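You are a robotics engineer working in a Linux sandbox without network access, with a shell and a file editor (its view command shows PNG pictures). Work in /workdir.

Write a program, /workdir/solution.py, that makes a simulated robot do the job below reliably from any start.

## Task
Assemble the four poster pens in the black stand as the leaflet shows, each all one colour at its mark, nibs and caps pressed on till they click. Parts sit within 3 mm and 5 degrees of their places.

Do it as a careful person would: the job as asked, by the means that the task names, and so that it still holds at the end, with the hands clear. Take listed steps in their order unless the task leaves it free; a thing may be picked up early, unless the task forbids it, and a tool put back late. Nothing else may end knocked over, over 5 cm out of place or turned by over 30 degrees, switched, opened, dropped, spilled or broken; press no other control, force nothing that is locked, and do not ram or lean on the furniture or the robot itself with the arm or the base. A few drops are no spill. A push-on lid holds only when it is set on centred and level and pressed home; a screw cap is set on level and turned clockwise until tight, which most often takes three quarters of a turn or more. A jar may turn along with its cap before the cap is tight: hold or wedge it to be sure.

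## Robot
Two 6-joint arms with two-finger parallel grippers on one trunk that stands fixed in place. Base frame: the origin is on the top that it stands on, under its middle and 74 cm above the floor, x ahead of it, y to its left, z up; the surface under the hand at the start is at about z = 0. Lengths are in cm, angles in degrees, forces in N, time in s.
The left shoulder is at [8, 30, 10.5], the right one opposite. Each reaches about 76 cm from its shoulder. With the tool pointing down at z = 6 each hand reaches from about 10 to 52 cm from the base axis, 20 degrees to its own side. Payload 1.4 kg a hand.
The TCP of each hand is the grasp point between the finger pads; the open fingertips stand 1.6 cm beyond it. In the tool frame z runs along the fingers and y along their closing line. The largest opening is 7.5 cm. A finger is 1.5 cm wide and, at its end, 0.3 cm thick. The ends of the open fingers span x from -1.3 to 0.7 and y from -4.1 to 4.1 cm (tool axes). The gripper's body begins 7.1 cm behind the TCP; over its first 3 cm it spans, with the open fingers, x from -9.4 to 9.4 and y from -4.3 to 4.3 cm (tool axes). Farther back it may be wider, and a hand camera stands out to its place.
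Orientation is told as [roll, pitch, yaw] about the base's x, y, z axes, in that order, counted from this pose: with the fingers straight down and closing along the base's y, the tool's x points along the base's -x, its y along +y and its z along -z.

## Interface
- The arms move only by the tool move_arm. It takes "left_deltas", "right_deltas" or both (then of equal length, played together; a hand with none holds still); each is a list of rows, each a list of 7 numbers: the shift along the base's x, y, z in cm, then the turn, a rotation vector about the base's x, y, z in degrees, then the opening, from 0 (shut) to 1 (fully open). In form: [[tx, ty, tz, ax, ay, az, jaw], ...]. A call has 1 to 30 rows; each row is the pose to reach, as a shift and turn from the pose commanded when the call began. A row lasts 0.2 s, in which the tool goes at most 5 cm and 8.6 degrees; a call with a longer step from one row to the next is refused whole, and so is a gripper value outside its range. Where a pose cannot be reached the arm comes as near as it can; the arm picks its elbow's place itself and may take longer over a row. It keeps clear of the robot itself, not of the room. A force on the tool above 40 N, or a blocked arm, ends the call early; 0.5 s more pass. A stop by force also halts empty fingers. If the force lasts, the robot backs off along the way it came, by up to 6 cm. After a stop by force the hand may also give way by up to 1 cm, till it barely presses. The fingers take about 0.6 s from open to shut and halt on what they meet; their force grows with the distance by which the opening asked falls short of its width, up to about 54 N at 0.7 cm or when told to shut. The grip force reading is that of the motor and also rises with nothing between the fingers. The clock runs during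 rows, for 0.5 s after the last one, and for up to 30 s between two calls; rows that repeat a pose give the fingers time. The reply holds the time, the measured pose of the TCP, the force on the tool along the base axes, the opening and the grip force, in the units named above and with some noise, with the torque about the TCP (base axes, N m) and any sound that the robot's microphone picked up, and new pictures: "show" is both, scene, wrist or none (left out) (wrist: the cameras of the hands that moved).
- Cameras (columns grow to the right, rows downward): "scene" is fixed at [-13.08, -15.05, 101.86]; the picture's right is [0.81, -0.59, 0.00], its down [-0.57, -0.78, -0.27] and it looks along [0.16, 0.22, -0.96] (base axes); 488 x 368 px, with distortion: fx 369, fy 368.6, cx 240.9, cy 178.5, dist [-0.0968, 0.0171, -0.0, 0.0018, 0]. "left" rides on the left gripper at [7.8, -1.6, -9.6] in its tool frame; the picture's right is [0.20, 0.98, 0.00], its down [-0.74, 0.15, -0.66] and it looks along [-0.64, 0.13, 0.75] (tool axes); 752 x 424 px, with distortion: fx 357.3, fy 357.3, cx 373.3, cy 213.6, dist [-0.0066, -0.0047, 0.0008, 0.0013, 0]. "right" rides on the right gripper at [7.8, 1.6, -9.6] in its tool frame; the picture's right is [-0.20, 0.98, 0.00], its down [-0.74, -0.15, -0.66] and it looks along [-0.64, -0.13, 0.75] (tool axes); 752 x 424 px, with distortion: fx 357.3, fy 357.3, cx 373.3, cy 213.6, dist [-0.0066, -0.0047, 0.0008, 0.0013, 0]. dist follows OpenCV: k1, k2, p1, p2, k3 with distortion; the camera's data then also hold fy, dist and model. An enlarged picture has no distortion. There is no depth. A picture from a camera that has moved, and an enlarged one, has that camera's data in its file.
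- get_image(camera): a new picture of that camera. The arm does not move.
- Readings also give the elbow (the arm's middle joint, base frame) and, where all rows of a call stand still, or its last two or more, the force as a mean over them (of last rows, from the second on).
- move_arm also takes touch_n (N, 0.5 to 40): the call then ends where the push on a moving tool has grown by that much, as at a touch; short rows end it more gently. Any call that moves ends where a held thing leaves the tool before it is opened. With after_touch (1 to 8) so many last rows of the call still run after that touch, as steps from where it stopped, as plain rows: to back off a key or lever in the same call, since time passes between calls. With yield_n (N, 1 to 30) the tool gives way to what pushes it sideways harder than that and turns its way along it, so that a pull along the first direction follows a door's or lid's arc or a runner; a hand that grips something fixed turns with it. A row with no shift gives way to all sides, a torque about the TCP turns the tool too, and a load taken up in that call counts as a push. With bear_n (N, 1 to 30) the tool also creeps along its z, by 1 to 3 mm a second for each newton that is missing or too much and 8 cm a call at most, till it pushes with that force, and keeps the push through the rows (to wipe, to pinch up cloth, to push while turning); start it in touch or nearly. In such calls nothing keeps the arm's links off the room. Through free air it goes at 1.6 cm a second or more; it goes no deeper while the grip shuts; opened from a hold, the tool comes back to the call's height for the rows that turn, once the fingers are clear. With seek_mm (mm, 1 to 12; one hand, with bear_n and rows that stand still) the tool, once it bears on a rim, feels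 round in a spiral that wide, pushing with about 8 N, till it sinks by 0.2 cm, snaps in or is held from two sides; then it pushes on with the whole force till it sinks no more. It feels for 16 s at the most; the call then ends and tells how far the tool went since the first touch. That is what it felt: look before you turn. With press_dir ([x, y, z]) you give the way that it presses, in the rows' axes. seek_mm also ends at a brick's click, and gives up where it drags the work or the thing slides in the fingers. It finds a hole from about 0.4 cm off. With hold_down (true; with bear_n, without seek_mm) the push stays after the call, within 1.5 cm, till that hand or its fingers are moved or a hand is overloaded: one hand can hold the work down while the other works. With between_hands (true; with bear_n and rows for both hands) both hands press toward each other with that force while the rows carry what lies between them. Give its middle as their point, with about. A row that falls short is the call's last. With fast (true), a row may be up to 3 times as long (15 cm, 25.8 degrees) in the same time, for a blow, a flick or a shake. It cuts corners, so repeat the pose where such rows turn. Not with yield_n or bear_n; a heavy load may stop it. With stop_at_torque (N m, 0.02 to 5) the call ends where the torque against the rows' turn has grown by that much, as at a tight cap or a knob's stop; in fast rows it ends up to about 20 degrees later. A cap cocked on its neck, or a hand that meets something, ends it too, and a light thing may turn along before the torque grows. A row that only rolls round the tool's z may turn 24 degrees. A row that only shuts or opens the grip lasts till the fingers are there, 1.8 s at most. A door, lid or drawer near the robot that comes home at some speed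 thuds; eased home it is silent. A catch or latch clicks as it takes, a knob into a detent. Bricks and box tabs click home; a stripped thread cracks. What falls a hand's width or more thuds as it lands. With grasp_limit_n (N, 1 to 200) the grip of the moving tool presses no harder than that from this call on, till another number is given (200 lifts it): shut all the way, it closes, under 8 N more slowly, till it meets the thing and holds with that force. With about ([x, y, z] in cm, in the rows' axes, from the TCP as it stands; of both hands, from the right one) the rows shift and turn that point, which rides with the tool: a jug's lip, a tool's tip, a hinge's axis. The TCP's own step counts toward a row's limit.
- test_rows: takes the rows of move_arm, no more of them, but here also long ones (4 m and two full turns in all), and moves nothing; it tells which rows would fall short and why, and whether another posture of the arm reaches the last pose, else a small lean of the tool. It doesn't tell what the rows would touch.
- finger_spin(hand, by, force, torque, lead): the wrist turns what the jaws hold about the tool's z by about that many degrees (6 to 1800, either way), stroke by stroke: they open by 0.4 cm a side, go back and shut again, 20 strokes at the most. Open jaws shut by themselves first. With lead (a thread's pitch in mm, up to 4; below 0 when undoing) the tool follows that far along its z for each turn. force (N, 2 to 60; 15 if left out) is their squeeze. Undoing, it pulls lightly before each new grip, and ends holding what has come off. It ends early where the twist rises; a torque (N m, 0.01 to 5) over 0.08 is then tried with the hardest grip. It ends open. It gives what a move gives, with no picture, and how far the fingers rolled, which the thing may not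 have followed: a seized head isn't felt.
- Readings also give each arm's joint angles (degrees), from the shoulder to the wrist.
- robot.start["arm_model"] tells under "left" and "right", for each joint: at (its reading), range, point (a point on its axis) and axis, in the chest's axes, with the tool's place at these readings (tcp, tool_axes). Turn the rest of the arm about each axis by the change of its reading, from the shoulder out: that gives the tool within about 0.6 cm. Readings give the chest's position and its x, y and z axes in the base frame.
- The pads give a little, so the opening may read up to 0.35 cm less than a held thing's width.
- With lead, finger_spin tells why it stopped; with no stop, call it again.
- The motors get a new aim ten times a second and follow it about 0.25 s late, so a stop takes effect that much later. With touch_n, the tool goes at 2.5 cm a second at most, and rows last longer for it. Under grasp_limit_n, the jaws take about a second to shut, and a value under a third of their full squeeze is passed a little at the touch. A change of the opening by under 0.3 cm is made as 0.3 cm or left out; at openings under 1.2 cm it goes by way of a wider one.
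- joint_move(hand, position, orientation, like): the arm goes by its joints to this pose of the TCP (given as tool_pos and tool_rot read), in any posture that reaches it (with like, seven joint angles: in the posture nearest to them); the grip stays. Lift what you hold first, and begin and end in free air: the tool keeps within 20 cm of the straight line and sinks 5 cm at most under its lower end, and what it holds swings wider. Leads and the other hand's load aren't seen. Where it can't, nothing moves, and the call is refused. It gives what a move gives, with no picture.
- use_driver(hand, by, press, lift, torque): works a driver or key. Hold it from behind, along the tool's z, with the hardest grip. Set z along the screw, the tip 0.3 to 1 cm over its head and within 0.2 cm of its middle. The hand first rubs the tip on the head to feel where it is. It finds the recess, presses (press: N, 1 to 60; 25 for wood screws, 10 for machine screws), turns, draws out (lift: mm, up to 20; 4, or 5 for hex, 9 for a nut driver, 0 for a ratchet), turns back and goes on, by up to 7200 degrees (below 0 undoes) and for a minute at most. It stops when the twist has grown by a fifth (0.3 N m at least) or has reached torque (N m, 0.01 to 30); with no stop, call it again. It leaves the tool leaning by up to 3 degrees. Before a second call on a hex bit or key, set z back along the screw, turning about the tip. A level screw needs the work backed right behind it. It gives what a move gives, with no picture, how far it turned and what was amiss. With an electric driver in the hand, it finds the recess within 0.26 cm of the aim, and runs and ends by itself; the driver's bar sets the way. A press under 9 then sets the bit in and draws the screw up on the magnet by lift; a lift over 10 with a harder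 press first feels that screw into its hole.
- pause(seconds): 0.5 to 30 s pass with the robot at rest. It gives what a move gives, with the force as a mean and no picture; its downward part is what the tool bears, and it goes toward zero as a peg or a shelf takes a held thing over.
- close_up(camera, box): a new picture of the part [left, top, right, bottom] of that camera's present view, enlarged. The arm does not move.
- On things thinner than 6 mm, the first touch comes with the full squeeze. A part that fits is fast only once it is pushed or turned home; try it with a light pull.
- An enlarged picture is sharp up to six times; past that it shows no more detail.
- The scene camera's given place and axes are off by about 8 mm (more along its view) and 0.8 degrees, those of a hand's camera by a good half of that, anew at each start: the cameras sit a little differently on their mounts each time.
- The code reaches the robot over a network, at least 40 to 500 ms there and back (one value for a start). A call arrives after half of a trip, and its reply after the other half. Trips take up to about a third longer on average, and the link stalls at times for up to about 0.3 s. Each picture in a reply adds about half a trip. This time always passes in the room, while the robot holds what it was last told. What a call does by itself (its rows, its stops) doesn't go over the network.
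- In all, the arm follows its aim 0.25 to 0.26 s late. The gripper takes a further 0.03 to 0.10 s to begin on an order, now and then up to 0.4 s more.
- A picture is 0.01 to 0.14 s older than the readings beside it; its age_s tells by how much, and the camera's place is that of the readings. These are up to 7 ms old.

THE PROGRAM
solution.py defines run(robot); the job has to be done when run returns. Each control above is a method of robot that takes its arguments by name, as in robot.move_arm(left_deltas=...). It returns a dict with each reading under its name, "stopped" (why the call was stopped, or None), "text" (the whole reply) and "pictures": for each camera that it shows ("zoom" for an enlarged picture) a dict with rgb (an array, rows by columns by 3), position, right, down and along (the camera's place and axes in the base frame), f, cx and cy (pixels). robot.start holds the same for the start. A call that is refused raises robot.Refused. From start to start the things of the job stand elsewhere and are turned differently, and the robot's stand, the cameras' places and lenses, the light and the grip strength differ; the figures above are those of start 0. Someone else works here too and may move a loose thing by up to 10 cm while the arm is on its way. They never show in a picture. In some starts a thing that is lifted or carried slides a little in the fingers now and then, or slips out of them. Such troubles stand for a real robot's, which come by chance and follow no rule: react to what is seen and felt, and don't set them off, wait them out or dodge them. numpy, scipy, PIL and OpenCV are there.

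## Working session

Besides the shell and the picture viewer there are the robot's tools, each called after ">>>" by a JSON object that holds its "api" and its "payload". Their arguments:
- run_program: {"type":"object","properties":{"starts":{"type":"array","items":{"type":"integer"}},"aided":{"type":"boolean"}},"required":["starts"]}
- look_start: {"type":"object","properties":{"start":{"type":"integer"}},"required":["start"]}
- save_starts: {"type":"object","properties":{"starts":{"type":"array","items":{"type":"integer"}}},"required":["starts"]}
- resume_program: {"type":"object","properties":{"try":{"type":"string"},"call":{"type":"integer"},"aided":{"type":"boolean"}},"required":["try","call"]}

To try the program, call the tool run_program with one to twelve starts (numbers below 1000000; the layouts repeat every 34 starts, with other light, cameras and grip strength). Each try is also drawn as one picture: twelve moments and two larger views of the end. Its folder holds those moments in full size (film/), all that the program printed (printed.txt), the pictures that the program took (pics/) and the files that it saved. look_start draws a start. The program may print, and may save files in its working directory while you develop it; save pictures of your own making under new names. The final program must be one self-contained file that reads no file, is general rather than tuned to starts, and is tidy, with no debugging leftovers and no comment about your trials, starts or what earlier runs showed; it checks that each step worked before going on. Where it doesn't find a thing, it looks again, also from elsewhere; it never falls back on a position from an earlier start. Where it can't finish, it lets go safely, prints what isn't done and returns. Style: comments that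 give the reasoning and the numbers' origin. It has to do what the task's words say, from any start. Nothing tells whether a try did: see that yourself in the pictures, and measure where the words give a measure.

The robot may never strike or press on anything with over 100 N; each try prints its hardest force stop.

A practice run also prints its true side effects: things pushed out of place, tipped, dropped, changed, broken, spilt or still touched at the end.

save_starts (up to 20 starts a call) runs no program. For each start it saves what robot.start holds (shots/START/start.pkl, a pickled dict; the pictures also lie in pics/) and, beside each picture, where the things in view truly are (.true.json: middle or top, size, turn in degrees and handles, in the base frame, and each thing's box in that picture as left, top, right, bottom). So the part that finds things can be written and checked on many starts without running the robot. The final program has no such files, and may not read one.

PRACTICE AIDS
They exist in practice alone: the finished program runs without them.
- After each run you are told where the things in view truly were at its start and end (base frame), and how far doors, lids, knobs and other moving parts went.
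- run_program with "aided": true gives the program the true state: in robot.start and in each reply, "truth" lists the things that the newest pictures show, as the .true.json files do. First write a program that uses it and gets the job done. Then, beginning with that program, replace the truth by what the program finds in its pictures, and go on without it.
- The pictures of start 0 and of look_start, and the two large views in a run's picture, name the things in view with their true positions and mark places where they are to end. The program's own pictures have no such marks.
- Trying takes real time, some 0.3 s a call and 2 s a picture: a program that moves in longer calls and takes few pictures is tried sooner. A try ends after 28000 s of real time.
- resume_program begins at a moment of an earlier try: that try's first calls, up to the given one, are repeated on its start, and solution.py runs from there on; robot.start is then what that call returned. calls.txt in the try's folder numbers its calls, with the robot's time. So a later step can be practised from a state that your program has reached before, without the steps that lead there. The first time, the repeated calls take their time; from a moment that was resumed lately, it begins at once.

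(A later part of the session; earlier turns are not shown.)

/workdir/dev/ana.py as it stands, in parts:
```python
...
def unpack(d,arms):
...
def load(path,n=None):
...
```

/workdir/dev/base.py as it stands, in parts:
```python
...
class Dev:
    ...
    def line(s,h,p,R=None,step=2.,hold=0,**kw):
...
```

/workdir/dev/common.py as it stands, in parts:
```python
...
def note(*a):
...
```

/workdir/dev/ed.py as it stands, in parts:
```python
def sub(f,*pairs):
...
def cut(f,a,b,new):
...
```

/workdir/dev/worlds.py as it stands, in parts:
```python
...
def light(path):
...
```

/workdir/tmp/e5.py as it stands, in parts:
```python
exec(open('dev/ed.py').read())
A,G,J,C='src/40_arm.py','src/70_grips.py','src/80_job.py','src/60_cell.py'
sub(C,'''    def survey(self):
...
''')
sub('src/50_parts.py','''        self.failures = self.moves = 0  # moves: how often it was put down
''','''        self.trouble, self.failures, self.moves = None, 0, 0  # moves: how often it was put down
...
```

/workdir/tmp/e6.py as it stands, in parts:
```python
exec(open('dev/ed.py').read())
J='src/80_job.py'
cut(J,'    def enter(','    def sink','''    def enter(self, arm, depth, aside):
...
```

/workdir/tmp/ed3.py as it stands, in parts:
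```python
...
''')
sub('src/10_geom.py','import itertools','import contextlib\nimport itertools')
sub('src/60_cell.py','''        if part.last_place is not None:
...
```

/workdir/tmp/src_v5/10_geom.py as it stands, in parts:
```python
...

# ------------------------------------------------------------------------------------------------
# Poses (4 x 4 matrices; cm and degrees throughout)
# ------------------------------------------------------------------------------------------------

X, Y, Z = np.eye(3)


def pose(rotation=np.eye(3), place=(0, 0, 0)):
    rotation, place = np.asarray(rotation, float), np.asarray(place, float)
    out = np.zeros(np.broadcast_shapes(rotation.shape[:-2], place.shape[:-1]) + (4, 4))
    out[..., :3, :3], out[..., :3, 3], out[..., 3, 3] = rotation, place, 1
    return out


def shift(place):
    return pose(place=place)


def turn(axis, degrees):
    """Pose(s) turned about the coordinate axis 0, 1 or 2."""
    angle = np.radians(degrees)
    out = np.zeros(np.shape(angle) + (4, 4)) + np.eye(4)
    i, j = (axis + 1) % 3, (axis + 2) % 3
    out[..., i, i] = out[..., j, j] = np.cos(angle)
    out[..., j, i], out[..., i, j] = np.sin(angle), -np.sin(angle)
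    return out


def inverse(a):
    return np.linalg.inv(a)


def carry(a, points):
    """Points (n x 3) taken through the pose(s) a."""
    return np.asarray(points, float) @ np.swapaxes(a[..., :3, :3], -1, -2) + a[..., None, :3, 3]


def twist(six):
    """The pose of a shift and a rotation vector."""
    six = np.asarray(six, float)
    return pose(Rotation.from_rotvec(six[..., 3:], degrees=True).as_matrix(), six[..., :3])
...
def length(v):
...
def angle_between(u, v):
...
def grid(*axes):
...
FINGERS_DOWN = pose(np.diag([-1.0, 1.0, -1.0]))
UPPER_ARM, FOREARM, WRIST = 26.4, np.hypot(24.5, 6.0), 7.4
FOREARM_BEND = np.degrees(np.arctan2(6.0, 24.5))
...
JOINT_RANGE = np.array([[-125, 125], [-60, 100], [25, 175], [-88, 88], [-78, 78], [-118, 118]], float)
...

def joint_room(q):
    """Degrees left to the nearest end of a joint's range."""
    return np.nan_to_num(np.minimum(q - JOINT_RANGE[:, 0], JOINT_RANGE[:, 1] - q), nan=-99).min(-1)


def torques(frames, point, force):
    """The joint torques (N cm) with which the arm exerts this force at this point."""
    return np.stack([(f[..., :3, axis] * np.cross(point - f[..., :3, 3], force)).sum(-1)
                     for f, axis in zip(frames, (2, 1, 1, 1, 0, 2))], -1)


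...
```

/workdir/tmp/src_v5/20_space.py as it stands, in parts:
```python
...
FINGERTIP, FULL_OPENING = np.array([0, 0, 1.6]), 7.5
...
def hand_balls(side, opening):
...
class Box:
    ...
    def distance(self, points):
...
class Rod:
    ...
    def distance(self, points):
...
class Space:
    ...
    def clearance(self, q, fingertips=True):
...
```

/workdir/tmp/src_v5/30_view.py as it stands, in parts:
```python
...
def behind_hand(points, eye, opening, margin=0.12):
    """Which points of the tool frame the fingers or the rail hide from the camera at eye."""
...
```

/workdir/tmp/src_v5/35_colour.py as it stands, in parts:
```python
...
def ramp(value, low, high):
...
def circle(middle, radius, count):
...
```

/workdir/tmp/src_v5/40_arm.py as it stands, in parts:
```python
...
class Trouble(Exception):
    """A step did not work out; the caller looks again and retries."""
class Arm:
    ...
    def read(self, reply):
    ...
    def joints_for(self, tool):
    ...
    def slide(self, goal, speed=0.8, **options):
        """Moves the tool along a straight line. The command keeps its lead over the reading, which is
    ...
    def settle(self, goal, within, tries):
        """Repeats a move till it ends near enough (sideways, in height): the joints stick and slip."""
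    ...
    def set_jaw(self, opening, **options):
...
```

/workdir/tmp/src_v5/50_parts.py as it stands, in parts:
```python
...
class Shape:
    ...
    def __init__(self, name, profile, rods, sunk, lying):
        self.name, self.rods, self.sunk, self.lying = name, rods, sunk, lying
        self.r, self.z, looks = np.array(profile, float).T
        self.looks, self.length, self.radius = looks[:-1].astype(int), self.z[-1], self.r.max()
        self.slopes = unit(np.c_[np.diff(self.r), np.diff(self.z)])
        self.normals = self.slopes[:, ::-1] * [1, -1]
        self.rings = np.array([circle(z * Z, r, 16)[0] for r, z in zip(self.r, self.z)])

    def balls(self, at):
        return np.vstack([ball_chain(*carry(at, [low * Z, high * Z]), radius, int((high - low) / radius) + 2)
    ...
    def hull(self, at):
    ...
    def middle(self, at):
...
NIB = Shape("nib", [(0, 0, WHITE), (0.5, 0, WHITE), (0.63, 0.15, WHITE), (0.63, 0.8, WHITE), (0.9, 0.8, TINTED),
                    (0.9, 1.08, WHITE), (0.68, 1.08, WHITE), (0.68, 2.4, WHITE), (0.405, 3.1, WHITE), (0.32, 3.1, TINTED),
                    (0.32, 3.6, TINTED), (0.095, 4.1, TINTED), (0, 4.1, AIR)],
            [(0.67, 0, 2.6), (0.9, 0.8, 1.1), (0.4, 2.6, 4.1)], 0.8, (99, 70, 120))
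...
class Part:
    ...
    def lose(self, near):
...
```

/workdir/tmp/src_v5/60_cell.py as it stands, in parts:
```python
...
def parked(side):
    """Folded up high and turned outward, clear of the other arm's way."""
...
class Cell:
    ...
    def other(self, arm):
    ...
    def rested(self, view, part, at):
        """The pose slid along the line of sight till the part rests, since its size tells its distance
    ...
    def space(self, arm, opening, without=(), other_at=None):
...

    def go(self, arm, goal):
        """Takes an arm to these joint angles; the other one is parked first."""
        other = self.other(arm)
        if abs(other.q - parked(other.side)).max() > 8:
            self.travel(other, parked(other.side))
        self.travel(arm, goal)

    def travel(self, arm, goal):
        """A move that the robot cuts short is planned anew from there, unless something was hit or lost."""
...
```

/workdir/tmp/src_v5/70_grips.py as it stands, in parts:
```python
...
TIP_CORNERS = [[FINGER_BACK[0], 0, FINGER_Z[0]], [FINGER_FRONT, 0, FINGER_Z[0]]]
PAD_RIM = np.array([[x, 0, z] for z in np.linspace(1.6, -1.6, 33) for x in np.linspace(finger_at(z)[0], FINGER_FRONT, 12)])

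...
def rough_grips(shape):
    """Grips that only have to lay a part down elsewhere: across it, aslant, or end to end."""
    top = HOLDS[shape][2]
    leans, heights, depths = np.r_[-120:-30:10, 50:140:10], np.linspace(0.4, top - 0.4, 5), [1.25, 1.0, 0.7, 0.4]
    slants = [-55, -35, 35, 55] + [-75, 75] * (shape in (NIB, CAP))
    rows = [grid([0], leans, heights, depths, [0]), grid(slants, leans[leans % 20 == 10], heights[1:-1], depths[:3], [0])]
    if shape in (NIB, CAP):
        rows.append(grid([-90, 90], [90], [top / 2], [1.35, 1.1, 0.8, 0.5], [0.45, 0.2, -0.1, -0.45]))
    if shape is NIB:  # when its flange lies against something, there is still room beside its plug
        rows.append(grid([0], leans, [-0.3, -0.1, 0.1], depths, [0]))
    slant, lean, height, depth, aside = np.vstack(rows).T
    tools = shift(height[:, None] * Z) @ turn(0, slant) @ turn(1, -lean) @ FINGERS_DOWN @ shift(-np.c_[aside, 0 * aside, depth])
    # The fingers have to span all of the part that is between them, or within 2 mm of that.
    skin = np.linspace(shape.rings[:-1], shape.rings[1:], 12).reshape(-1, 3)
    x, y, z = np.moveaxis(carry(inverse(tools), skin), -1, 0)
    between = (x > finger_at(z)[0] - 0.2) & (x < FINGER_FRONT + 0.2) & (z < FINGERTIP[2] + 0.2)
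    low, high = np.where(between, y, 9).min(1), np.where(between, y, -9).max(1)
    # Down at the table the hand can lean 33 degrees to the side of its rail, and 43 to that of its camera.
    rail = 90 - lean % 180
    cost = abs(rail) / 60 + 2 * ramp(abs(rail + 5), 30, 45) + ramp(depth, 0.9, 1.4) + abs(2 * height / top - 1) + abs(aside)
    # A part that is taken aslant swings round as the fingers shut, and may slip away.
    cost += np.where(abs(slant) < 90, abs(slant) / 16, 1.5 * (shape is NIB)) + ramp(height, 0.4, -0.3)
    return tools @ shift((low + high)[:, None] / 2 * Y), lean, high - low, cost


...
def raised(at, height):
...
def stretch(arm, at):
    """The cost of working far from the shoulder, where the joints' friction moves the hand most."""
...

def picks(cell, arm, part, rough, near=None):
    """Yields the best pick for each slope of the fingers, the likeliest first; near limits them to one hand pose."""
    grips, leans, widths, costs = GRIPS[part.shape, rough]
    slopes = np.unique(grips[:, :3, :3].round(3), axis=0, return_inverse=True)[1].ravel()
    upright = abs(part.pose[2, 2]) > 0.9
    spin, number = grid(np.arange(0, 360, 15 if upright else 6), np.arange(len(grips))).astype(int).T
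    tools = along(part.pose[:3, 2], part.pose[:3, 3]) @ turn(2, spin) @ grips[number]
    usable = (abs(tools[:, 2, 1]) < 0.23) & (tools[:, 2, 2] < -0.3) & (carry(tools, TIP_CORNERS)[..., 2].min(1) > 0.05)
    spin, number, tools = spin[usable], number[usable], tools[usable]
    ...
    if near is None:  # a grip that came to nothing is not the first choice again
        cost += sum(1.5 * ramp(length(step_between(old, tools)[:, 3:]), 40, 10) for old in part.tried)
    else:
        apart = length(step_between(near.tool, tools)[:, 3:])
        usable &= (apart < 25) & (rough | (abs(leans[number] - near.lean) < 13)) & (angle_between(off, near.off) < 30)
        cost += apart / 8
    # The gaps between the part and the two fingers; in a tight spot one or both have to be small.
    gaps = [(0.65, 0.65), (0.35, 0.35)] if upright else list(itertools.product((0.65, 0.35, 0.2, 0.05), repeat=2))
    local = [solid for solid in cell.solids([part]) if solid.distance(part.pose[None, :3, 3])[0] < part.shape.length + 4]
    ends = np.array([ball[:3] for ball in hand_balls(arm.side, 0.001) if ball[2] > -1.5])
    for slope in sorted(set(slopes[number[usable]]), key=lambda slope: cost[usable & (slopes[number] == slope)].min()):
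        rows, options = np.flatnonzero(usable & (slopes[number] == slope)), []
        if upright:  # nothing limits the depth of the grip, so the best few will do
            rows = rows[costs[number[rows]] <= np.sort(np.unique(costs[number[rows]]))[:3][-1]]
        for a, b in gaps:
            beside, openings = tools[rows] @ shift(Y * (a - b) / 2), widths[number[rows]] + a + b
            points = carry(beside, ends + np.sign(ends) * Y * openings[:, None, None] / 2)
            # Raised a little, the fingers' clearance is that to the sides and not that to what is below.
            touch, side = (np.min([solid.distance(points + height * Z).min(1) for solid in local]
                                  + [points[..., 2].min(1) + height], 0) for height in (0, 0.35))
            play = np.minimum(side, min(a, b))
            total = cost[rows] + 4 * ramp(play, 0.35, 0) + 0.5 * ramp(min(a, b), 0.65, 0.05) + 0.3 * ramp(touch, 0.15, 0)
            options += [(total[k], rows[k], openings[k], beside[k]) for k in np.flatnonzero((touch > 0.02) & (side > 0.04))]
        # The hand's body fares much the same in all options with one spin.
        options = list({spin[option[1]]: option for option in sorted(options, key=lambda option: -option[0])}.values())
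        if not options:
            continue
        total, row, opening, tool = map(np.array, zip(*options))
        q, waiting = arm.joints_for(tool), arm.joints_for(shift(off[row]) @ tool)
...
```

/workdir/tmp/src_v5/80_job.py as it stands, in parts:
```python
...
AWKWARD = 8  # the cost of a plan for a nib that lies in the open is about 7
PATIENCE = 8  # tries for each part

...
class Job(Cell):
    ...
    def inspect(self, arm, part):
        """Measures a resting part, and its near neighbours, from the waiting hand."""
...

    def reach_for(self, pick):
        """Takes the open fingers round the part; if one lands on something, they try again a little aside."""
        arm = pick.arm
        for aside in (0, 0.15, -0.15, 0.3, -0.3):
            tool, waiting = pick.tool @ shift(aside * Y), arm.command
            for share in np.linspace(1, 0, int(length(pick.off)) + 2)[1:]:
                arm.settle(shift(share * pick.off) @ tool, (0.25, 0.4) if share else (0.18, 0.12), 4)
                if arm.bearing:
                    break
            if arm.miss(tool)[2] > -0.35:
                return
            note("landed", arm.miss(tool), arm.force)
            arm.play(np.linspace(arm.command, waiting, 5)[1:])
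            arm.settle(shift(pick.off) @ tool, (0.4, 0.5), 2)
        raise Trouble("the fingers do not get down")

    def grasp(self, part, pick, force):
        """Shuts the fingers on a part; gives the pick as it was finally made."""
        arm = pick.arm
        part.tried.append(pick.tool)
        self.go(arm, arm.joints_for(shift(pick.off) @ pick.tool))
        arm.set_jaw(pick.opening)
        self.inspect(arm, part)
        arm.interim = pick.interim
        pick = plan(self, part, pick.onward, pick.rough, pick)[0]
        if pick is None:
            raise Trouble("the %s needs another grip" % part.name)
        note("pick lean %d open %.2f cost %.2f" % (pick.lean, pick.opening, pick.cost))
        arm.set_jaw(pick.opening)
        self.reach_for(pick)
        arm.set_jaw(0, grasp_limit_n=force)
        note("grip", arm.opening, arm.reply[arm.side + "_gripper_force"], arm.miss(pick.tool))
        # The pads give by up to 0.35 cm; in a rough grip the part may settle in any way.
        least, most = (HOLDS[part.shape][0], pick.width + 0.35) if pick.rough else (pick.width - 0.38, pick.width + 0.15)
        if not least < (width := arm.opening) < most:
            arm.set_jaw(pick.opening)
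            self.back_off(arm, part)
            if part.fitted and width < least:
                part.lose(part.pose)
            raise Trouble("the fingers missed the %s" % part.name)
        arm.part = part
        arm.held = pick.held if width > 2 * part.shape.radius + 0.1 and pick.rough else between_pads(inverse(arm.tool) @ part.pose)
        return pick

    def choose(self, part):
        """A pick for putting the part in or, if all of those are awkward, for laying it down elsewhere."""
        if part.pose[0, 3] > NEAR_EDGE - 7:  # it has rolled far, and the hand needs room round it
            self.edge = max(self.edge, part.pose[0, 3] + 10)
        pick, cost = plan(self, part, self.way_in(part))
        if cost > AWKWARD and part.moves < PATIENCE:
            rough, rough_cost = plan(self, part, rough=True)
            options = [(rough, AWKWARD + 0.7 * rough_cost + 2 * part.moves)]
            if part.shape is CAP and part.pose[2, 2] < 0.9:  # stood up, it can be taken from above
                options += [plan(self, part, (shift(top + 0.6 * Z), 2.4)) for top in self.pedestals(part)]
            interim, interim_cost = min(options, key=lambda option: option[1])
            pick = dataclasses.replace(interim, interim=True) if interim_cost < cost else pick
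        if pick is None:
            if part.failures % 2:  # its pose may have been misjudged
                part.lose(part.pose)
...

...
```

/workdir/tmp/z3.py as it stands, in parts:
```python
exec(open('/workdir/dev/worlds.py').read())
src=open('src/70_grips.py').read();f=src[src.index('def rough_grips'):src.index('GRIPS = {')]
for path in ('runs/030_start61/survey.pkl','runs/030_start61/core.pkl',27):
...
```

```bash
cd /workdir && cat dev/ed.py; grep -n "def behind_hand" -A16 src/30_view.py; grep -n "def in_shadow" -A14 src/30_view.py; cat tmp/c5.py | head -40; sed -n 1,30p dev/ana.py; tail -5 runs/032_start129/calls.txt | cut -c1-200; grep -n "STAGE" runs/032_start129/log.txt
```

```text
def sub(f,*pairs):
    s=open(f).read()
    for a,b in zip(pairs[::2],pairs[1::2]):
        assert a in s,(f,a)
        s=s.replace(a,b)
    open(f,'w').write(s)
def cut(f,a,b,new):
    s=open(f).read();i=s.index(a);j=s.index(b,i) if b else len(s);open(f,'w').write(s[:i]+new+s[j:])
38:def behind_hand(points, eye, opening, margin=0.12):
39-    """Which points of the tool frame the fingers or the rail hide from the camera at eye."""
40-    depth = np.maximum(points[..., 2:] - eye[2], 1e-6)
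41-    # Each ray is tested where it passes the fingers' front face, and at fixed heights.
42-    front = eye[2] + depth * (eye[0] - FINGER_FRONT) / np.maximum(eye[0] - points[..., :1], 1e-6)
43-    z = np.concatenate([np.clip(front, -6.2, 1.6), 0 * front + np.linspace(1.6 + margin, -6.2, 24)], -1)
44-    back, thick = finger_at(z)
45-    share = (z - eye[2]) / depth
46-    x = eye[0] + share * (points[..., :1] - eye[0])
47-    y = abs(eye[1] + share * (points[..., 1:2] - eye[1])) - opening / 2
48-    solid = (x < FINGER_FRONT + margin) & (x > back - margin) & (y > -margin) & (y < thick + margin)
49-    solid[..., -1] |= (x[..., -1] < FINGER_FRONT - 2.6) & (y[..., -1] < 2.6)
50-    return (solid & (share < 1)).any(-1) | (points[..., 2] < -6)
51-
52-
53-class View(Lens):
54-    """A hand camera's picture with the arm's readings, placed by the arm's calibration."""
94:def in_shadow(points, eye, solids, margin):
95-    """Which points have one of the solids between them and the eye (by marching along the rays)."""
96-    flat = points.reshape(-1, 3)
97-    hidden = np.zeros(len(flat), bool)
98-    way, far = unit(eye - flat), length(eye - flat)
99-    for solid in solids:
100-        closest = np.clip(((solid.middle - flat) * way).sum(-1), 0, far)
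101-        near = np.flatnonzero(~hidden & (length(flat + way * closest[:, None] - solid.middle) < solid.span + margin))
102-        gone = np.maximum(closest[near] - solid.span, 3 * margin + 0.1)
103-        for _ in range(24):
104-            if not len(near):
105-                break
106-            gap = solid.distance(flat[near] + way[near] * gone[:, None])
107-            hidden[near[gap < margin]] = True
108-            gone = gone + np.maximum(gap, 0.15)
exec(open('/workdir/dev/worlds.py').read())
class Stop(Exception): pass
def chain(cell,part):
    s=''
    for _ in range(5):
        try: pk=cell.choose(part)
        except Trouble: return s+'NOGRIP',False
        arm=pk.arm
        for a in cell.arms: a.q=parked(a.side)
        arm.q=arm.joints_for(shift(pk.off)@pk.tool)
        if not pk.interim:
            c=placings(cell,arm,part,pk.held,pk.width,*cell.way_in(part))[1]
            s+='%s%d %.1f+%.1f'%(arm.side[0],pk.lean,pk.cost,c)
            return (s if part.moves or pk.cost+c>7 else ''),True
        arm.part=part;arm.held=pk.held;arm.opening=pk.width-.1;part.pose=None;s+='%s%s%d(%.1f)'%('R' if pk.rough else 'S',arm.side[0],pk.lean,pk.cost)
        def go(a,goal):
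            w=cell.space(a,a.opening).path(a.q,goal,cell.random)
            if w is None: raise Trouble('NOWAY')
            a.q=goal;top=max(a.true_tool(np.linspace(x,y,10))[:,2,3].max() for x,y in zip(w,w[1:]));cell.top=top
        cell.go=go;arm.slide=lambda *a,**k:None
        def release(a): a.part=None
        cell.release=release
        try: cell.put_down(arm)
        except Trouble as e: return s+str(e),False
        s+='^%d>(%d,%d%s%s) '%(cell.top,*part.pose[:2,3],' rack'*int(part.pose[2,3]>2.2),' up'*int(part.pose[2,2]>.9))
    return s+'LOOP',False
for t in sys.argv[1:]:
    n=int(t);cell=world(n%34);t0=time.process_time();row=[]
    if n>=34:
        r=np.random.default_rng(n);S=shift([*r.normal(size=2)*.5,0])
        for a in cell.arms: a.base=S@a.base
    for shape in SHAPES:
        left=[cell.parts[shape,c] for c in range(4)];seen=set()
        left.sort(key=lambda p:p.pose[2,2]<.9)
        while left:
            p=left.pop(0)
            if p.pose[2,2]<.9:
                s,ok=chain(cell,p)
                if s=='NOGRIP' and p not in seen: seen.add(p);left.append(p);continue
                if s: row.append('%s%s:%s'%(p.name[0],shape.name[:3],s))
import glob,sys,time,json
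exec(''.join(open(f).read() for f in sorted(glob.glob('/workdir/src/*.py')))+open('/workdir/dev/common.py').read())
sys.path[:0]=['/workdir/tmp','/workdir/dev']
from mont import mont
import fake
def unpack(d,arms):
    a=arms[d['side']];a.q=d['q'];a.opening=d['opening'];a.white=d['white']
    return View(dict(rgb=cv2.imdecode(d['rgb'],1),f=d['f'][0],fy=d['f'][1],cx=d['centre'][0],cy=d['centre'][1],dist=d['dist']),a)
def draw(v,pts,im=None,col=(255,0,255)):
    im=v.rgb[...,::-1].copy() if im is None else im
    if len(pts):
      for u in v.project(pts): cv2.circle(im,tuple((u*16).round().astype(int)),14,col,-1,cv2.LINE_AA,4)
    return im
def load9(n):
    D=pickle.load(open(f'/workdir/runs/009_start{n}/cal.pkl','rb'));arms={h:Arm(fake.Fake(n),h) for h in SIDES}
    for F in D['fingers']:
        V=[unpack(d,arms) for d in F];V[0].arm.mount=V[0].arm.finger_mount=find_mount(V)[0]
    sight=[];views=[]
    for P,cmd,dq in D['views']:
        V=[unpack(d,arms) for d in P];views+=V;f=find_stand(V[-1]) or find_stand(V[0])
        if f is None: continue
        f=fit_outline(V,stand_outline(),f.pose,[2]*3+[6]*3,0.15);sight.append((V[0],inverse(V[0].camera)@f.pose,f.covariance))
    return D,arms,views,sight
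def load(path,n=None):
    n=int(path.split('start')[1].split('/')[0])%34 if n is None else n
    D=pickle.load(open(path,'rb'));cell=Job(fake.Fake(n));set_calib(cell,D['calib']);arms={a.side:a for a in cell.arms}
    cell.views=[unpack(d,arms) for d in D['views']];cell.truth={t['name']:t for t in fake.Fake(n).start['truth']}
    return cell,D
def bgr(v): return v.rgb[...,::-1].copy()
def fit_params(setg,g,items,its=4,reach=2.5,prior=None,show=True):
795 1335.2 s move_arm
796 1335.3 s get_image
797 1335.6 s close_up
798 1348.7 s move_arm
799 1349.7 s move_arm
216:STAGE DONE barrel (139, 420.0)
331:STAGE DONE core (268, 620.7)
638:STAGE DONE nib (483, 1115.8)
747:STAGE DONE cap (592, 1304.2)
```

```bash
cd /workdir && python3 - <<'E'
exec(open('dev/ed.py').read())
cut('src/10_geom.py','def joint_room(q):','def torques(','''def joint_room(q):
    """Degrees left to the nearest end of a joint's range, or till the wrist is 5 cm from the first
    joint's axis, where the arm is singular too (a degree of the shoulder moves it half a centimetre)."""
    out = 2 + np.sin(np.radians(np.cumsum(q[..., 1:4], -1) - [0, FOREARM_BEND, 0])) @ [UPPER_ARM, FOREARM, WRIST]
    return np.nan_to_num(np.minimum(np.minimum(q - JOINT_RANGE[:, 0], JOINT_RANGE[:, 1] - q).min(-1), 2 * (out - 5)), nan=-99)


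''')
sub('src/50_parts.py','''        self.rings = np.array([circle(z * Z, r, 16)[0] for r, z in zip(self.r, self.z)])
''','''        self.rings = np.array([circle(z * Z, r, 16)[0] for r, z in zip(self.r, self.z)])
        self.skin = np.linspace(self.rings[:-1], self.rings[1:], 12).reshape(-1, 3)
''')
sub('src/70_grips.py','''    skin = np.linspace(shape.rings[:-1], shape.rings[1:], 12).reshape(-1, 3)
    x, y, z = np.moveaxis(carry(inverse(tools), skin), -1, 0)
''','''    x, y, z = np.moveaxis(carry(inverse(tools), shape.skin), -1, 0)
''')
s=open('src/70_grips.py').read()
s+='''

# ------------------------------------------------------------------------------------------------
# Shoves. Where a part lies too tight for a grip, the shut fingertips push it into the open.
# ------------------------------------------------------------------------------------------------

SHOVE_LENGTH, SHOVE_HOVER = 4.0, 3.5


def shove_lines(cell, part):
    """Strokes that do not drive the part into anything: the fingertips' start, the way and a cost."""
    skin = carry(part.pose, part.shape.skin)
    floor = np.r_[part.shape.middle(part.pose)[:2], skin[:, 2].min()]
    solids = [solid for solid in cell.solids([part]) if solid.distance(floor[None] - 0.3 * Z)[0] > 0]  # not what it lies on
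    for heading in range(0, 360, 15):
        frame = shift(floor) @ turn(2, heading)
        ahead, aside, _ = carry(inverse(frame), skin).T
        moved = part.shape.hull(part.pose) + np.arange(SHOVE_LENGTH)[:, None, None] * frame[:3, 0]
        room = np.min([solid.distance(moved).min(1) for solid in solids], 0)
        for share in (0.5, 0.3, 0.7, 0.12, 0.88) if room.min() > room[0] - 0.15 else ():
            beside = aside.min() + share * np.ptp(aside)
            # The fingertips are 1.25 cm wide, and start with 0.3 cm to spare.
            start = carry(frame, [[ahead[abs(aside - beside) < 0.7].min() - 0.9, beside, 0.3]])[0]
            yield start, SHOVE_LENGTH * frame[:3, 0], 2 * abs(share - 0.5) + 4 * ramp(room[-1], 2.5, 0)


def plan_shove(cell, part, near=None):
    """The cheapest shove as arm, tool pose and way, or None; near limits it to one hand pose."""
    spin, lean, tilt = grid(np.arange(0, 360, 15), np.arange(-30, 41, 14), [-24, -12, 0, 12, 24]).T
    hands = near[1][None] @ shift(FINGERTIP) if near else turn(2, spin) @ turn(1, -lean) @ turn(0, tilt) @ FINGERS_DOWN
    hands = pose(hands[:, :3, :3]) @ shift(-FINGERTIP)
    hands = raised(hands, -carry(hands, TIP_CORNERS)[..., 2].min(1))
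    best, best_cost = None, np.inf
    lines = [(start, way, cost + cell.random.uniform(0, 1)) for start, way, cost in shove_lines(cell, part)]
    for arm in near[:1] if near else cell.arms:
        clear, passing = (cell.space(arm, 0.01, without, parked(cell.other(arm).side)) for without in ([], [part]))
        for start, way, cost in sorted(lines, key=lambda line: line[2]):
            if cost > best_cost:
                break
            steps = np.array([0 * way, way / 2, way, SHOVE_HOVER * Z, way + SHOVE_HOVER * Z])
            tools = shift(start + steps) @ hands[:, None]
            q = arm.joints_for(tools)
            k = np.flatnonzero(arm.room(q).min(1) > 4)
            tips = clear.clearance(q[k, 0])
            k, tips = k[tips > 0.03], tips[tips > 0.03]
            tips = np.minimum(tips, passing.clearance(q[k].reshape(-1, 6)).reshape(-1, len(steps)).min(1))
            k, tips = k[tips > 0.03], tips[tips > 0.03]
            body = passing.clearance(q[k].reshape(-1, 6), fingertips=False).reshape(-1, len(steps)).min(1)
            hidden = behind_hand(carry(inverse(tools[k, 3]), part.shape.hull(part.pose)[::5]), arm.mount[:3, 3], 0).mean(1)
            total = (cost + 3 * ramp(tips, 0.25, 0) + 3 * ramp(body, 1.5, 0.4) + 4 * hidden + stretch(arm, part.pose)
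                     + angle_between(hands[k, :3, 2], -Z) / 40 + np.where(body > 0.4, 0, np.inf))
            if total.min(initial=np.inf) < best_cost:
                best, best_cost = (arm, tools[k[total.argmin()], 0], way), total.min()
    note("plan shove", part.name, best and best[0].side, best_cost, best and best[2])
    return best
'''
open('src/70_grips.py','w').write(s)
E
cat > tmp/s1.py <<'E'
exec(open('/workdir/dev/worlds.py').read())
ECHO=1
cell=light('/workdir/runs/032_start129/cap.pkl')
for a in cell.arms: a.q=parked(a.side)
p=cell.parts[NIB,1];print(p.pose, cell.leaflet.distance(p.shape.hull(p.pose)).min(), cell.leaflet.pose)
for i in range(3):
    t=time.process_time();b=plan_shove(cell,p);print(time.process_time()-t)
    if b: print(carry(b[1],[FINGERTIP]),b[1][:3,:3].T.ravel());plan_shove(cell,p,b)
cell=light('/workdir/runs/032_start129/core.pkl')
for a in cell.arms: a.q=parked(a.side)
for c in range(4):
  p=cell.parts[NIB,c];print(p.name,p.pose[:3,3],p.pose[:3,2])
  t=time.process_time();b=plan_shove(cell,p);print(time.process_time()-t)
  if b: print(carry(b[1],[FINGERTIP]),b[1][:3,:3].T.ravel());plan_shove(cell,p,b)
print([r.top for r in cell.racks])
E
python3 tmp/s1.py
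```

```text
Traceback (most recent call last):
  File "/workdir/tmp/s1.py", line 5, in <module>
    p=cell.parts[NIB,1];print(p.pose, cell.leaflet.distance(p.shape.hull(p.pose)).min(), cell.leaflet.pose)
                                                            ~~~~~~~~~~~~^^^^^^^^
  File "<string>", line 1035, in hull
  File "<string>", line 45, in carry
TypeError: 'NoneType' object is not subscriptable
```

```bash
cd /workdir && sed -i 's#032_start129/cap.pkl#032_start129/state.pkl#' tmp/s1.py && python3 tmp/s1.py
```

```text
Traceback (most recent call last):
  File "/workdir/tmp/s1.py", line 5, in <module>
    p=cell.parts[NIB,1];print(p.pose, cell.leaflet.distance(p.shape.hull(p.pose)).min(), cell.leaflet.pose)
                                                            ~~~~~~~~~~~~^^^^^^^^
  File "<string>", line 1035, in hull
  File "<string>", line 45, in carry
TypeError: 'NoneType' object is not subscriptable
```

```bash
cd /workdir && python3 - <<'E'
exec(open('dev/ed.py').read())
sub('tmp/s1.py',"p=cell.parts[NIB,1];","""D=pickle.load(open('/workdir/runs/032_start129/state.pkl','rb'));arms={a.side:a for a in cell.arms}
d,loc,fits=D['shots'][91];v=unpack(d,arms);p=cell.parts[NIB,1];p.pose=cell.rested(v,p,v.camera@fits[0][2])
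for a in cell.arms: a.q=parked(a.side)
cv2.imwrite('tmp/a.png',bgr(v))
""")
E
python3 tmp/s1.py
```

```text
[[-0.04 -0.99  0.14 31.17]
 [-0.16  0.15  0.98 34.64]
 [-0.99  0.02 -0.16  1.06]
 [ 0.    0.    0.    1.  ]] -0.2846595084395808 [[-0.51 -0.01 -0.86 42.94]
 [ 0.01 -1.    0.01 36.7 ]
 [-0.86  0.    0.51 10.91]
 [ 0.    0.    0.    1.  ]]
plan shove yellow nib left 3.14 [0. 4. 0.]
16.220952865
[[30.61 33.65  0.48]] [ 0.48 -0.83  0.28 -0.87 -0.5   0.    0.14 -0.24 -0.96]
plan shove yellow nib left 3.6 [0. 4. 0.]
plan shove yellow nib left 2.89 [0. 4. 0.]
14.452578619000004
[[30.61 33.65  0.48]] [ 0.48 -0.83  0.28 -0.87 -0.5   0.    0.14 -0.24 -0.96]
plan shove yellow nib left 2.7 [0. 4. 0.]
plan shove yellow nib left 3.27 [1.04 3.86 0.  ]
16.950202446000006
[[30.13 33.88  0.48]] [ 0.25 -0.93  0.28 -0.93 -0.31 -0.2   0.27 -0.21 -0.94]
plan shove yellow nib left 3.6 [1.04 3.86 0.  ]
red nib [13.63 -1.81  1.1 ] [ 0.81 -0.56 -0.18]
plan shove red nib right 0.08 [-3.46 -2.    0.  ]
1.887900332000001
[[16.71 -2.04  0.32]] [-0.71  0.71  0.03  0.71  0.71  0.   -0.02  0.02 -1.  ]
plan shove red nib right 0.46 [-3.46 -2.    0.  ]
yellow nib [12.43 11.6   1.1 ] [ 0.16 -0.97 -0.18]
plan shove yellow nib left 4.43 [-0. -4.  0.]
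21.656115275999994
[[12.22 12.62  0.42]] [ 0.98 -0.   -0.21 -0.   -1.    0.   -0.21  0.   -0.98]
plan shove yellow nib left 4.45 [-0. -4.  0.]
green nib [11.03 17.71  1.04] [ 0.5  -0.85 -0.14]
plan shove green nib left 2.43 [-3.46 -2.    0.  ]
5.558061303999992
[[12.81 18.24  0.32]] [-0.71 -0.71  0.03 -0.71  0.71  0.   -0.02 -0.02 -1.  ]
plan shove green nib left 2.02 [-3.46 -2.    0.  ]
blue nib [11.52  4.47  1.08] [-0.1  -0.98 -0.17]
plan shove blue nib left 0.53 [-2.    3.46  0.  ]
3.7559716349999945
[[12.54  0.68  0.32]] [-0.26  0.97  0.03  0.97  0.26  0.   -0.01  0.03 -1.  ]
plan shove blue nib left 1.45 [-2.    3.46  0.  ]
[array([[ 0.  ,  1.  , -0.  , 18.41],
       [-1.  ,  0.  , -0.  ,  8.83],
       [-0.  ,  0.  ,  1.  ,  1.4 ],
       [ 0.  ,  0.  ,  0.  ,  1.  ]]), array([[-0.01,  1.  ,  0.  , 19.15],
       [-1.  , -0.01,  0.  , 56.41],
       [ 0.  , -0.  ,  1.  ,  2.41],
       [ 0.  ,  0.  ,  0.  ,  1.  ]])]
```

View /workdir/tmp/a.png

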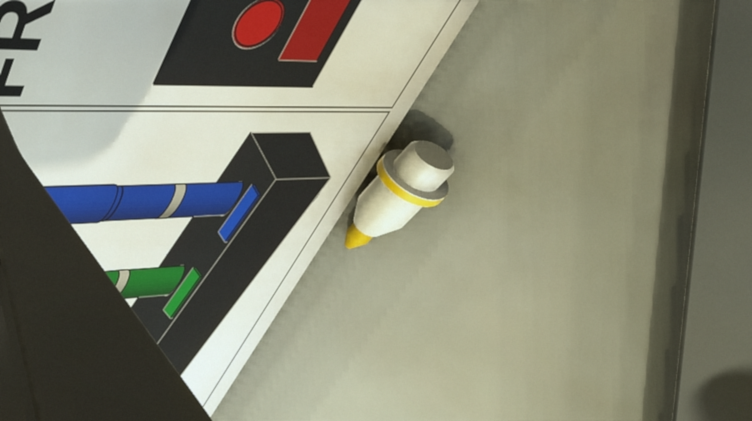

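```bash
cd /workdir && python3 - <<'E'
exec(open('dev/ed.py').read())
sub('src/70_grips.py','''def picks(cell, arm, part, rough, near=None):''','''def surroundings(cell, part):
    """A function that gives, for clouds of points, the distance from the table and from what is near the part.

    What seems to cut into the part must be that much farther off."""
    hull = part.shape.hull(part.pose)
    gaps = [(solid, solid.distance(hull).min()) for solid in cell.solids([part])]
    near = [(solid, min(gap, 0) * (gap > -0.45 and abs(part.pose[2, 2]) < 0.9)) for solid, gap in gaps if gap < 7]
    return lambda points: np.min([solid.distance(points).min(-1) - cut for solid, cut in near] + [points[..., 2].min(-1)], 0)


def picks(cell, arm, part, rough, near=None):''',
'''    local = [solid for solid in cell.solids([part]) if solid.distance(part.pose[None, :3, 3])[0] < part.shape.length + 4]
    ends = np.array([ball[:3] for ball in hand_balls(arm.side, 0.001) if ball[2] > -1.5])
''','''    distance = surroundings(cell, part)
''',
'''carry(beside, ends + np.sign(ends) * Y * openings[:, None, None] / 2)''','''carry(beside, FINGER_ENDS + np.sign(FINGER_ENDS) * Y * openings[:, None, None] / 2)''',
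'''            touch, side = (np.min([solid.distance(points + height * Z).min(1) for solid in local]
                                  + [points[..., 2].min(1) + height], 0) for height in (0, 0.35))
''','''            touch, side = distance(points), distance(points + 0.35 * Z)
''',
'''PAD_RIM = ''','''FINGER_ENDS = np.array([ball[:3] for ball in hand_balls("left", 0.001) if ball[2] > -1.5])
PAD_RIM = ''')
cut('src/70_grips.py','SHOVE_LENGTH, SHOVE_HOVER',None,'''SHOVE_LENGTH, SHOVE_HOVER = 4.0, 3.5


def shove_lines(cell, part):
    """Strokes that do not drive the part into anything: the fingertips' start, the way and a cost."""
    skin, hull = carry(part.pose, part.shape.skin), part.shape.hull(part.pose)
    floor = np.r_[part.shape.middle(part.pose)[:2], skin[:, 2].min()]
    solids = [solid for solid in cell.solids([part]) if solid.distance(floor[None] - 0.3 * Z)[0] > 0]  # not what it lies on
    for heading in range(0, 360, 15):
        frame = shift(floor) @ turn(2, heading)
        ahead, aside, _ = carry(inverse(frame), skin).T
        room = np.min([solid.distance(hull + np.arange(SHOVE_LENGTH)[:, None, None] * frame[:3, 0]).min(1) for solid in solids], 0)
        # A stroke at the very end only swings the part round. The fingertips are 0.4 by 1.25 cm.
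        for share, behind in grid([0, 0.12, 0.3, 0.5, 0.7, 0.88, 1], [0.45, 0.9]) if room.min() > room[0] - 0.15 else ():
            beside = aside.min() + share * np.ptp(aside)
            start = carry(frame, [[ahead[abs(aside - beside) < 0.65].min() - behind, beside, 0.3]])[0]
            yield start, SHOVE_LENGTH * frame[:3, 0], 2 * abs(share - 0.5) + 4 * ramp(room[-1], 2.5, 0) + cell.random.uniform(0, 1)


def plan_shove(cell, part, near=None):
    """The cheapest shove (arm, tool pose, way) or None; near limits it to the slope of an earlier one."""
    spin, lean, tilt = grid(np.arange(0, 360, 15), np.arange(-30, 41, 14), [-24, -12, 0, 12, 24]).T
    hands = near[1][None] if near else turn(2, spin) @ turn(1, -lean) @ turn(0, tilt) @ FINGERS_DOWN
    hands = pose(hands[:, :3, :3]) @ shift(-FINGERTIP)
    hands = raised(hands, -carry(hands, TIP_CORNERS)[..., 2].min(1))
    distance, ends, best, best_cost = surroundings(cell, part), carry(hands, FINGER_ENDS), None, np.inf
    spaces = [cell.space(arm, 0, [part], parked(cell.other(arm).side)) for arm in (near[:1] if near else cell.arms)]
    for start, way, cost in sorted(shove_lines(cell, part), key=lambda line: line[2]):
        if cost > best_cost - 0.5:
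            break
        steps = start + np.array([SHOVE_HOVER * Z, 0 * way, way / 2, way, way + SHOVE_HOVER * Z])
        play = np.min([distance(ends + steps[1])] + [solid.distance(ends + steps[1]).min(1) for solid in part.solids()], 0)
        k = np.flatnonzero(play > 0.03)
        k = k[distance(ends[k] + steps[2:4, None, None]).min(0) > 0.03]
        tools = shift(steps) @ hands[k, None]
        for space in spaces:
            arm, q = space.arm, space.arm.joints_for(tools)
            hidden = behind_hand(carry(inverse(tools[:, 0]), part.shape.hull(part.pose)[::7]), arm.mount[:3, 3], 0).mean(1)
            total = cost + 3 * ramp(play[k], 0.25, 0) + 4 * hidden + stretch(arm, part.pose) + angle_between(hands[k, :3, 2], -Z) / 40
            rows = cell.random.permutation(np.flatnonzero((arm.room(q).min(1) > 4) & (total < best_cost)))[:40]
            body = space.clearance(q[rows].reshape(-1, 6), fingertips=False).reshape(-1, len(steps)).min(1)
            total = total[rows] + np.where(body > 0.4, 3 * ramp(body, 1.5, 0.4), np.inf)
            if total.min(initial=np.inf) < best_cost:
                best, best_cost = (arm, tools[rows[total.argmin()], 1], way), total.min()
    note("plan shove", part.name, best and best[0].side, best_cost, best and best[2])
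    return best
''')
E
cat >> tmp/s1.py <<'E'
E
sed -i 's/^for i in range(3):/print(plan(cell,p,rough=True)[1])\nfor i in range(3):/' tmp/s1.py; python3 tmp/s1.py | head -40
```

```text
[[-0.04 -0.99  0.14 31.17]
 [-0.16  0.15  0.98 34.64]
 [-0.99  0.02 -0.16  1.06]
 [ 0.    0.    0.    1.  ]] -0.2846595084395808 [[-0.51 -0.01 -0.86 42.94]
 [ 0.01 -1.    0.01 36.7 ]
 [-0.86  0.    0.51 10.91]
 [ 0.    0.    0.    1.  ]]
plan yellow nib rough left lean 110 open 1.82 cost 6.33 6.63 [-0.28 -0.    1.35]
6.62933027421128
plan shove yellow nib left 1.77 [ 2.   -3.46  0.  ]
6.370022025999999
[[29.77 36.97  0.48]] [ 0.25 -0.93  0.28 -0.93 -0.31 -0.2   0.27 -0.21 -0.94]
plan shove yellow nib left 1.52 [ 2.   -3.46  0.  ]
plan shove yellow nib left 2.91 [ 2.   -3.46  0.  ]
11.180502433
[[29.77 36.97  0.48]] [-0.   -0.96  0.28 -0.98 -0.06 -0.2   0.21 -0.27 -0.94]
plan shove yellow nib left 2.4 [2.   3.46 0.  ]
plan shove yellow nib left 2.22 [ 2.   -3.46  0.  ]
9.384311564
[[29.77 36.97  0.48]] [ 0.25 -0.93  0.28 -0.93 -0.31 -0.2   0.27 -0.21 -0.94]
plan shove yellow nib left 1.67 [ 2.   -3.46  0.  ]
red nib [13.63 -1.81  1.1 ] [ 0.81 -0.56 -0.18]
plan shove red nib right 0.51 [-3.46 -2.    0.  ]
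0.33445013899999765
[[16.32 -2.27  0.42]] [ 0.49 -0.85 -0.21 -0.83 -0.53  0.2  -0.28  0.07 -0.96]
plan shove red nib right 0.93 [-2.   -3.46  0.  ]
yellow nib [12.43 11.6   1.1 ] [ 0.16 -0.97 -0.18]
plan shove yellow nib left 4.27 [-0. -4.  0.]
6.703314992999999
[[12.58 12.62  0.42]] [ 0.98 -0.   -0.21 -0.   -1.    0.   -0.21  0.   -0.98]
plan shove yellow nib left 4.87 [-0. -4.  0.]
green nib [11.03 17.71  1.04] [ 0.5  -0.85 -0.14]
plan shove green nib left 1.92 [-3.86 -1.04  0.  ]
0.956131359000004
[[12.83 18.35  0.32]] [-0.87 -0.5   0.03 -0.5   0.87  0.   -0.03 -0.02 -1.  ]
plan shove green nib left 2.13 [-3.86 -1.04  0.  ]
blue nib [11.52  4.47  1.08] [-0.1  -0.98 -0.17]
plan shove blue nib left 0.66 [-2.83  2.83  0.  ]
0.3032144619999997
[[12.39  1.56  0.56]] [ 0.23  0.87 -0.44  0.97 -0.26  0.   -0.11 -0.42 -0.9 ]
```

```bash
cd /workdir && python3 - <<'E'
exec(open('dev/ed.py').read())
sub('src/70_grips.py','''    skin, hull = carry(part.pose, part.shape.skin), part.shape.hull(part.pose)
''','''    skin, balls = carry(part.pose, part.shape.skin), part.shape.balls(part.pose)
''','''        room = np.min([solid.distance(hull + np.arange(SHOVE_LENGTH)[:, None, None] * frame[:3, 0]).min(1) for solid in solids], 0)
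''','''        moved = balls[:, :3] + np.arange(SHOVE_LENGTH)[:, None, None] * frame[:3, 0]
        room = np.min([(solid.distance(moved) - balls[:, 3]).min(1) for solid in solids], 0)
''')
sub('src/80_job.py','''    def reach_for(self, pick):
        """Takes the open fingers round the part; if one lands on something, they try again a little aside."""
        arm = pick.arm
        for aside in (0, 0.15, -0.15, 0.3, -0.3):
            tool, waiting = pick.tool @ shift(aside * Y), arm.command
            for share in np.linspace(1, 0, int(length(pick.off)) + 2)[1:]:
                arm.settle(shift(share * pick.off) @ tool, (0.25, 0.4) if share else (0.18, 0.12), 4)
''','''    def reach_for(self, arm, goal, off):
        """Takes the fingers from where they wait to the part; if one lands on something, they try again a little aside."""
        for aside in (0, 0.15, -0.15, 0.3, -0.3):
            tool, waiting = goal @ shift(aside * Y), arm.command
            for share in np.linspace(1, 0, int(length(off)) + 2)[1:]:
                arm.settle(shift(share * off) @ tool, (0.25, 0.4) if share else (0.18, 0.12), 4)
''','''            arm.settle(shift(pick.off) @ tool, (0.4, 0.5), 2)''','''            arm.settle(shift(off) @ tool, (0.4, 0.5), 2)''',
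'self.reach_for(pick)','self.reach_for(arm, pick.tool, pick.off)',
'''    def choose(self, part):''','''    def shove(self, part):
        """Pushes a lying part into the open; where it has got to has to be seen afterwards."""
        shove = plan_shove(self, part)
        if shove:
            arm = shove[0]
            self.make_way(arm)
            arm.set_jaw(0)
            self.travel(arm, arm.joints_for(raised(shove[1], SHOVE_HOVER)))
            self.inspect(arm, part)
            shove = plan_shove(self, part, shove)
        if not shove:
            raise Trouble("the %s can be neither gripped nor pushed" % part.name)
        arm, tool, way = shove
        self.reach_for(arm, tool, SHOVE_HOVER * Z)
        part.lose(shift(0.7 * way) @ part.pose)
        for share in np.linspace(0, 1, 7)[1:]:
            if length(arm.slide(shift(share * way) @ tool)) > 0.9:  # something is in the way
                break
        arm.slide(raised(arm.tool, SHOVE_HOVER))
        arm.set_jaw(3)

    def choose(self, part):''')
sub('src/60_cell.py','''    def go(self, arm, goal):
        """Takes an arm to these joint angles; the other one is parked first."""
        other = self.other(arm)
        if abs(other.q - parked(other.side)).max() > 8:
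            self.travel(other, parked(other.side))
        self.travel(arm, goal)
''','''    def make_way(self, arm):
        other = self.other(arm)
        if abs(other.q - parked(other.side)).max() > 8:
            self.travel(other, parked(other.side))

    def go(self, arm, goal):
        """Takes an arm to these joint angles; the other one is parked first."""
        self.make_way(arm)
        self.travel(arm, goal)
''')
E
python3 tmp/s1.py | sed -n 8,40p; ls dev; cat dev/res*.py 2>/dev/null | head -30
```

```text
plan yellow nib rough left lean 110 open 1.82 cost 6.33 6.63 [-0.28 -0.    1.35]
6.62933027421128
plan shove yellow nib left 1.77 [ 2.   -3.46  0.  ]
7.011354141000001
[[29.77 36.97  0.48]] [ 0.25 -0.93  0.28 -0.93 -0.31 -0.2   0.27 -0.21 -0.94]
plan shove yellow nib left 1.52 [ 2.   -3.46  0.  ]
plan shove yellow nib left 2.91 [ 2.   -3.46  0.  ]
11.463049182999999
[[29.77 36.97  0.48]] [-0.   -0.96  0.28 -0.98 -0.06 -0.2   0.21 -0.27 -0.94]
plan shove yellow nib left 2.4 [2.   3.46 0.  ]
plan shove yellow nib left 2.22 [ 2.   -3.46  0.  ]
10.064236538
[[29.77 36.97  0.48]] [ 0.25 -0.93  0.28 -0.93 -0.31 -0.2   0.27 -0.21 -0.94]
plan shove yellow nib left 1.67 [ 2.   -3.46  0.  ]
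red nib [13.63 -1.81  1.1 ] [ 0.81 -0.56 -0.18]
plan shove red nib right 0.51 [-3.46 -2.    0.  ]
0.28090139899999755
[[16.32 -2.27  0.42]] [ 0.49 -0.85 -0.21 -0.83 -0.53  0.2  -0.28  0.07 -0.96]
plan shove red nib right 0.93 [-2.   -3.46  0.  ]
yellow nib [12.43 11.6   1.1 ] [ 0.16 -0.97 -0.18]
plan shove yellow nib left 4.31 [-0. -4.  0.]
4.953296713
[[12.58 12.62  0.42]] [ 0.98 -0.   -0.21 -0.   -1.    0.   -0.21  0.   -0.98]
plan shove yellow nib left 4.44 [-0. -4.  0.]
green nib [11.03 17.71  1.04] [ 0.5  -0.85 -0.14]
plan shove green nib left 1.72 [-3.86 -1.04  0.  ]
0.5150504850000033
[[12.83 18.35  0.32]] [-0.71 -0.71  0.03 -0.71  0.71  0.   -0.02 -0.02 -1.  ]
plan shove green nib left 2.19 [-3.86 -1.04  0.  ]
blue nib [11.52  4.47  1.08] [-0.1  -0.98 -0.17]
plan shove blue nib left 0.69 [-2.83  2.83  0.  ]
0.8269602149999997
[[12.71  1.24  0.56]] [ 0.    0.9  -0.44  1.   -0.    0.   -0.   -0.44 -0.9 ]
ana.py
base.py
blk.py
blob.py
brief.sh
chk.py
common.py
e1.py
e2.py
e3.py
e4.py
e5.py
e6.py
e7.py
e8.py
e9.py
ed.py
fake.py
full.py
mk.sh
off.py
shots.py
sv.py
tr.sh
worlds.py
```

```bash
cd /workdir && python3 - <<'E'
exec(open('dev/ed.py').read())
sub('src/70_grips.py','''    solids = [solid for solid in cell.solids([part]) if solid.distance(floor[None] - 0.3 * Z)[0] > 0]  # not what it lies on
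''','''    # What the part lies on is not in its way.
    solids = [solid for solid in cell.solids([part]) if floor[2] < 0.7 or solid.distance(floor[None] - 0.3 * Z)[0] > 0]
''')
cut('src/80_job.py','    def shove(self, part):','    def choose(self, part):','''    def shove(self, part):
        """Pushes a lying part into the open, if there is a way; in any case it has to be found anew."""
        shove = plan_shove(self, part) if part.pose[2, 2] < 0.9 else None
        if shove:
            arm = shove[0]
            self.make_way(arm)
            arm.set_jaw(0)
            self.travel(arm, arm.joints_for(raised(shove[1], SHOVE_HOVER)))
            self.inspect(arm, part)
            shove = plan_shove(self, part, shove)
        part.lose(part.pose)
        if shove:
            arm, tool, way = shove
            self.reach_for(arm, tool, SHOVE_HOVER * Z)
            for share in np.linspace(0, 1, 7)[1:]:
                if length(arm.slide(shift(share * way) @ tool)) > 0.9:  # something is in the way
                    break
            arm.slide(raised(arm.tool, SHOVE_HOVER))

''')
sub('src/80_job.py','''        if pick is None:
            if part.failures % 2:  # its pose may have been misjudged
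                part.lose(part.pose)
            raise Trouble("there is no grip for the %s" % part.name)
''','''        # A part that lies tight waits till its neighbours are gone; then shoves and risky grips take turns.
        if pick is None or pick.rough and pick.cost > RISKY and part.failures % 3 < 2:
            if part.failures:
                self.shove(part)
            raise Trouble("there is no grip for the %s" % part.name)
''','''PATIENCE = 8  #''','''RISKY = 5.5  # the cost of a rough grip with a finger that has a millimetre to spare
PATIENCE = 10  #''')
E
python3 tmp/s1.py | sed -n 8,20p; grep -n "resumed" dev/*.py tmp/*.py | head; cat dev/blob.py; grep -n "" runs/032_start129/calls.txt | sed -n '480,490p'; python3 - <<'E'
import pickle
t=pickle.load(open('/workdir/runs/032_start129/state.pkl','rb'))['trace']
for i in (267,268,482,483,484): print(i,t[i][0],t[i][3],t[i][4])
E
```

```text
plan yellow nib rough left lean 110 open 1.82 cost 6.33 6.63 [-0.28 -0.    1.35]
6.62933027421128
plan shove yellow nib left 5.55 [-1.04 -3.86  0.  ]
8.57713142
[[31.46 39.67  0.32]] [ 0.26 -0.97  0.03 -0.94 -0.26 -0.21  0.21  0.02 -0.98]
plan shove yellow nib left 4.53 [-0. -4.  0.]
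plan shove yellow nib left 5.13 [-1.04 -3.86  0.  ]
7.027325748000001
[[31.67 39.61  0.48]] [ 0.25 -0.93  0.28 -0.93 -0.31 -0.2   0.27 -0.21 -0.94]
plan shove yellow nib left 5.19 [-1.04 -3.86  0.  ]
plan shove yellow nib left 4.9 [-0. -4.  0.]
5.744301570000001
[[31.3  39.56  0.48]] [-0.   -0.96  0.28 -0.98 -0.06 -0.2   0.21 -0.27 -0.94]
dev/common.py:13:def resumed(robot,blob):
dev/e5.py:5:    cell=resumed(robot,BLOB);cell.surveyed=True;cell.racks=[type('R',(),dict(solid=b)) for b in (Box(shift([20,36,5]),(9,19,10)),Box(shift([20,-11,3]),(14,22,6)))];L,R=cell.arms;out=[];off=np.array([.8,.35,0])
dev/e6.py:2:    cell=resumed(robot,BLOB);L,a=cell.arms;a.command=a.q.copy();a.look();out=[]
dev/e7.py:3:    cell=resumed(robot,BLOB)
import sys,pickle,base64
print("BLOB=%r"%base64.b64encode(pickle.dumps(pickle.load(open(sys.argv[1],'rb'))['calib'])))
480:480 815.4 s move_arm
481:481 816.5 s move_arm
482:482 817.5 s move_arm
483:483 818.6 s move_arm
484:484 820.0 s move_arm
485:485 821.2 s move_arm
486:486 822.9 s move_arm
487:487 823.1 s get_image
488:488 823.3 s close_up
489:489 827.9 s move_arm
490:490 829.0 s move_arm
267 left 327 620.7
268 left 332 627.2
482 left 625 1115.8
483 left 639 1132.1
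484 left 639 1133.2
```

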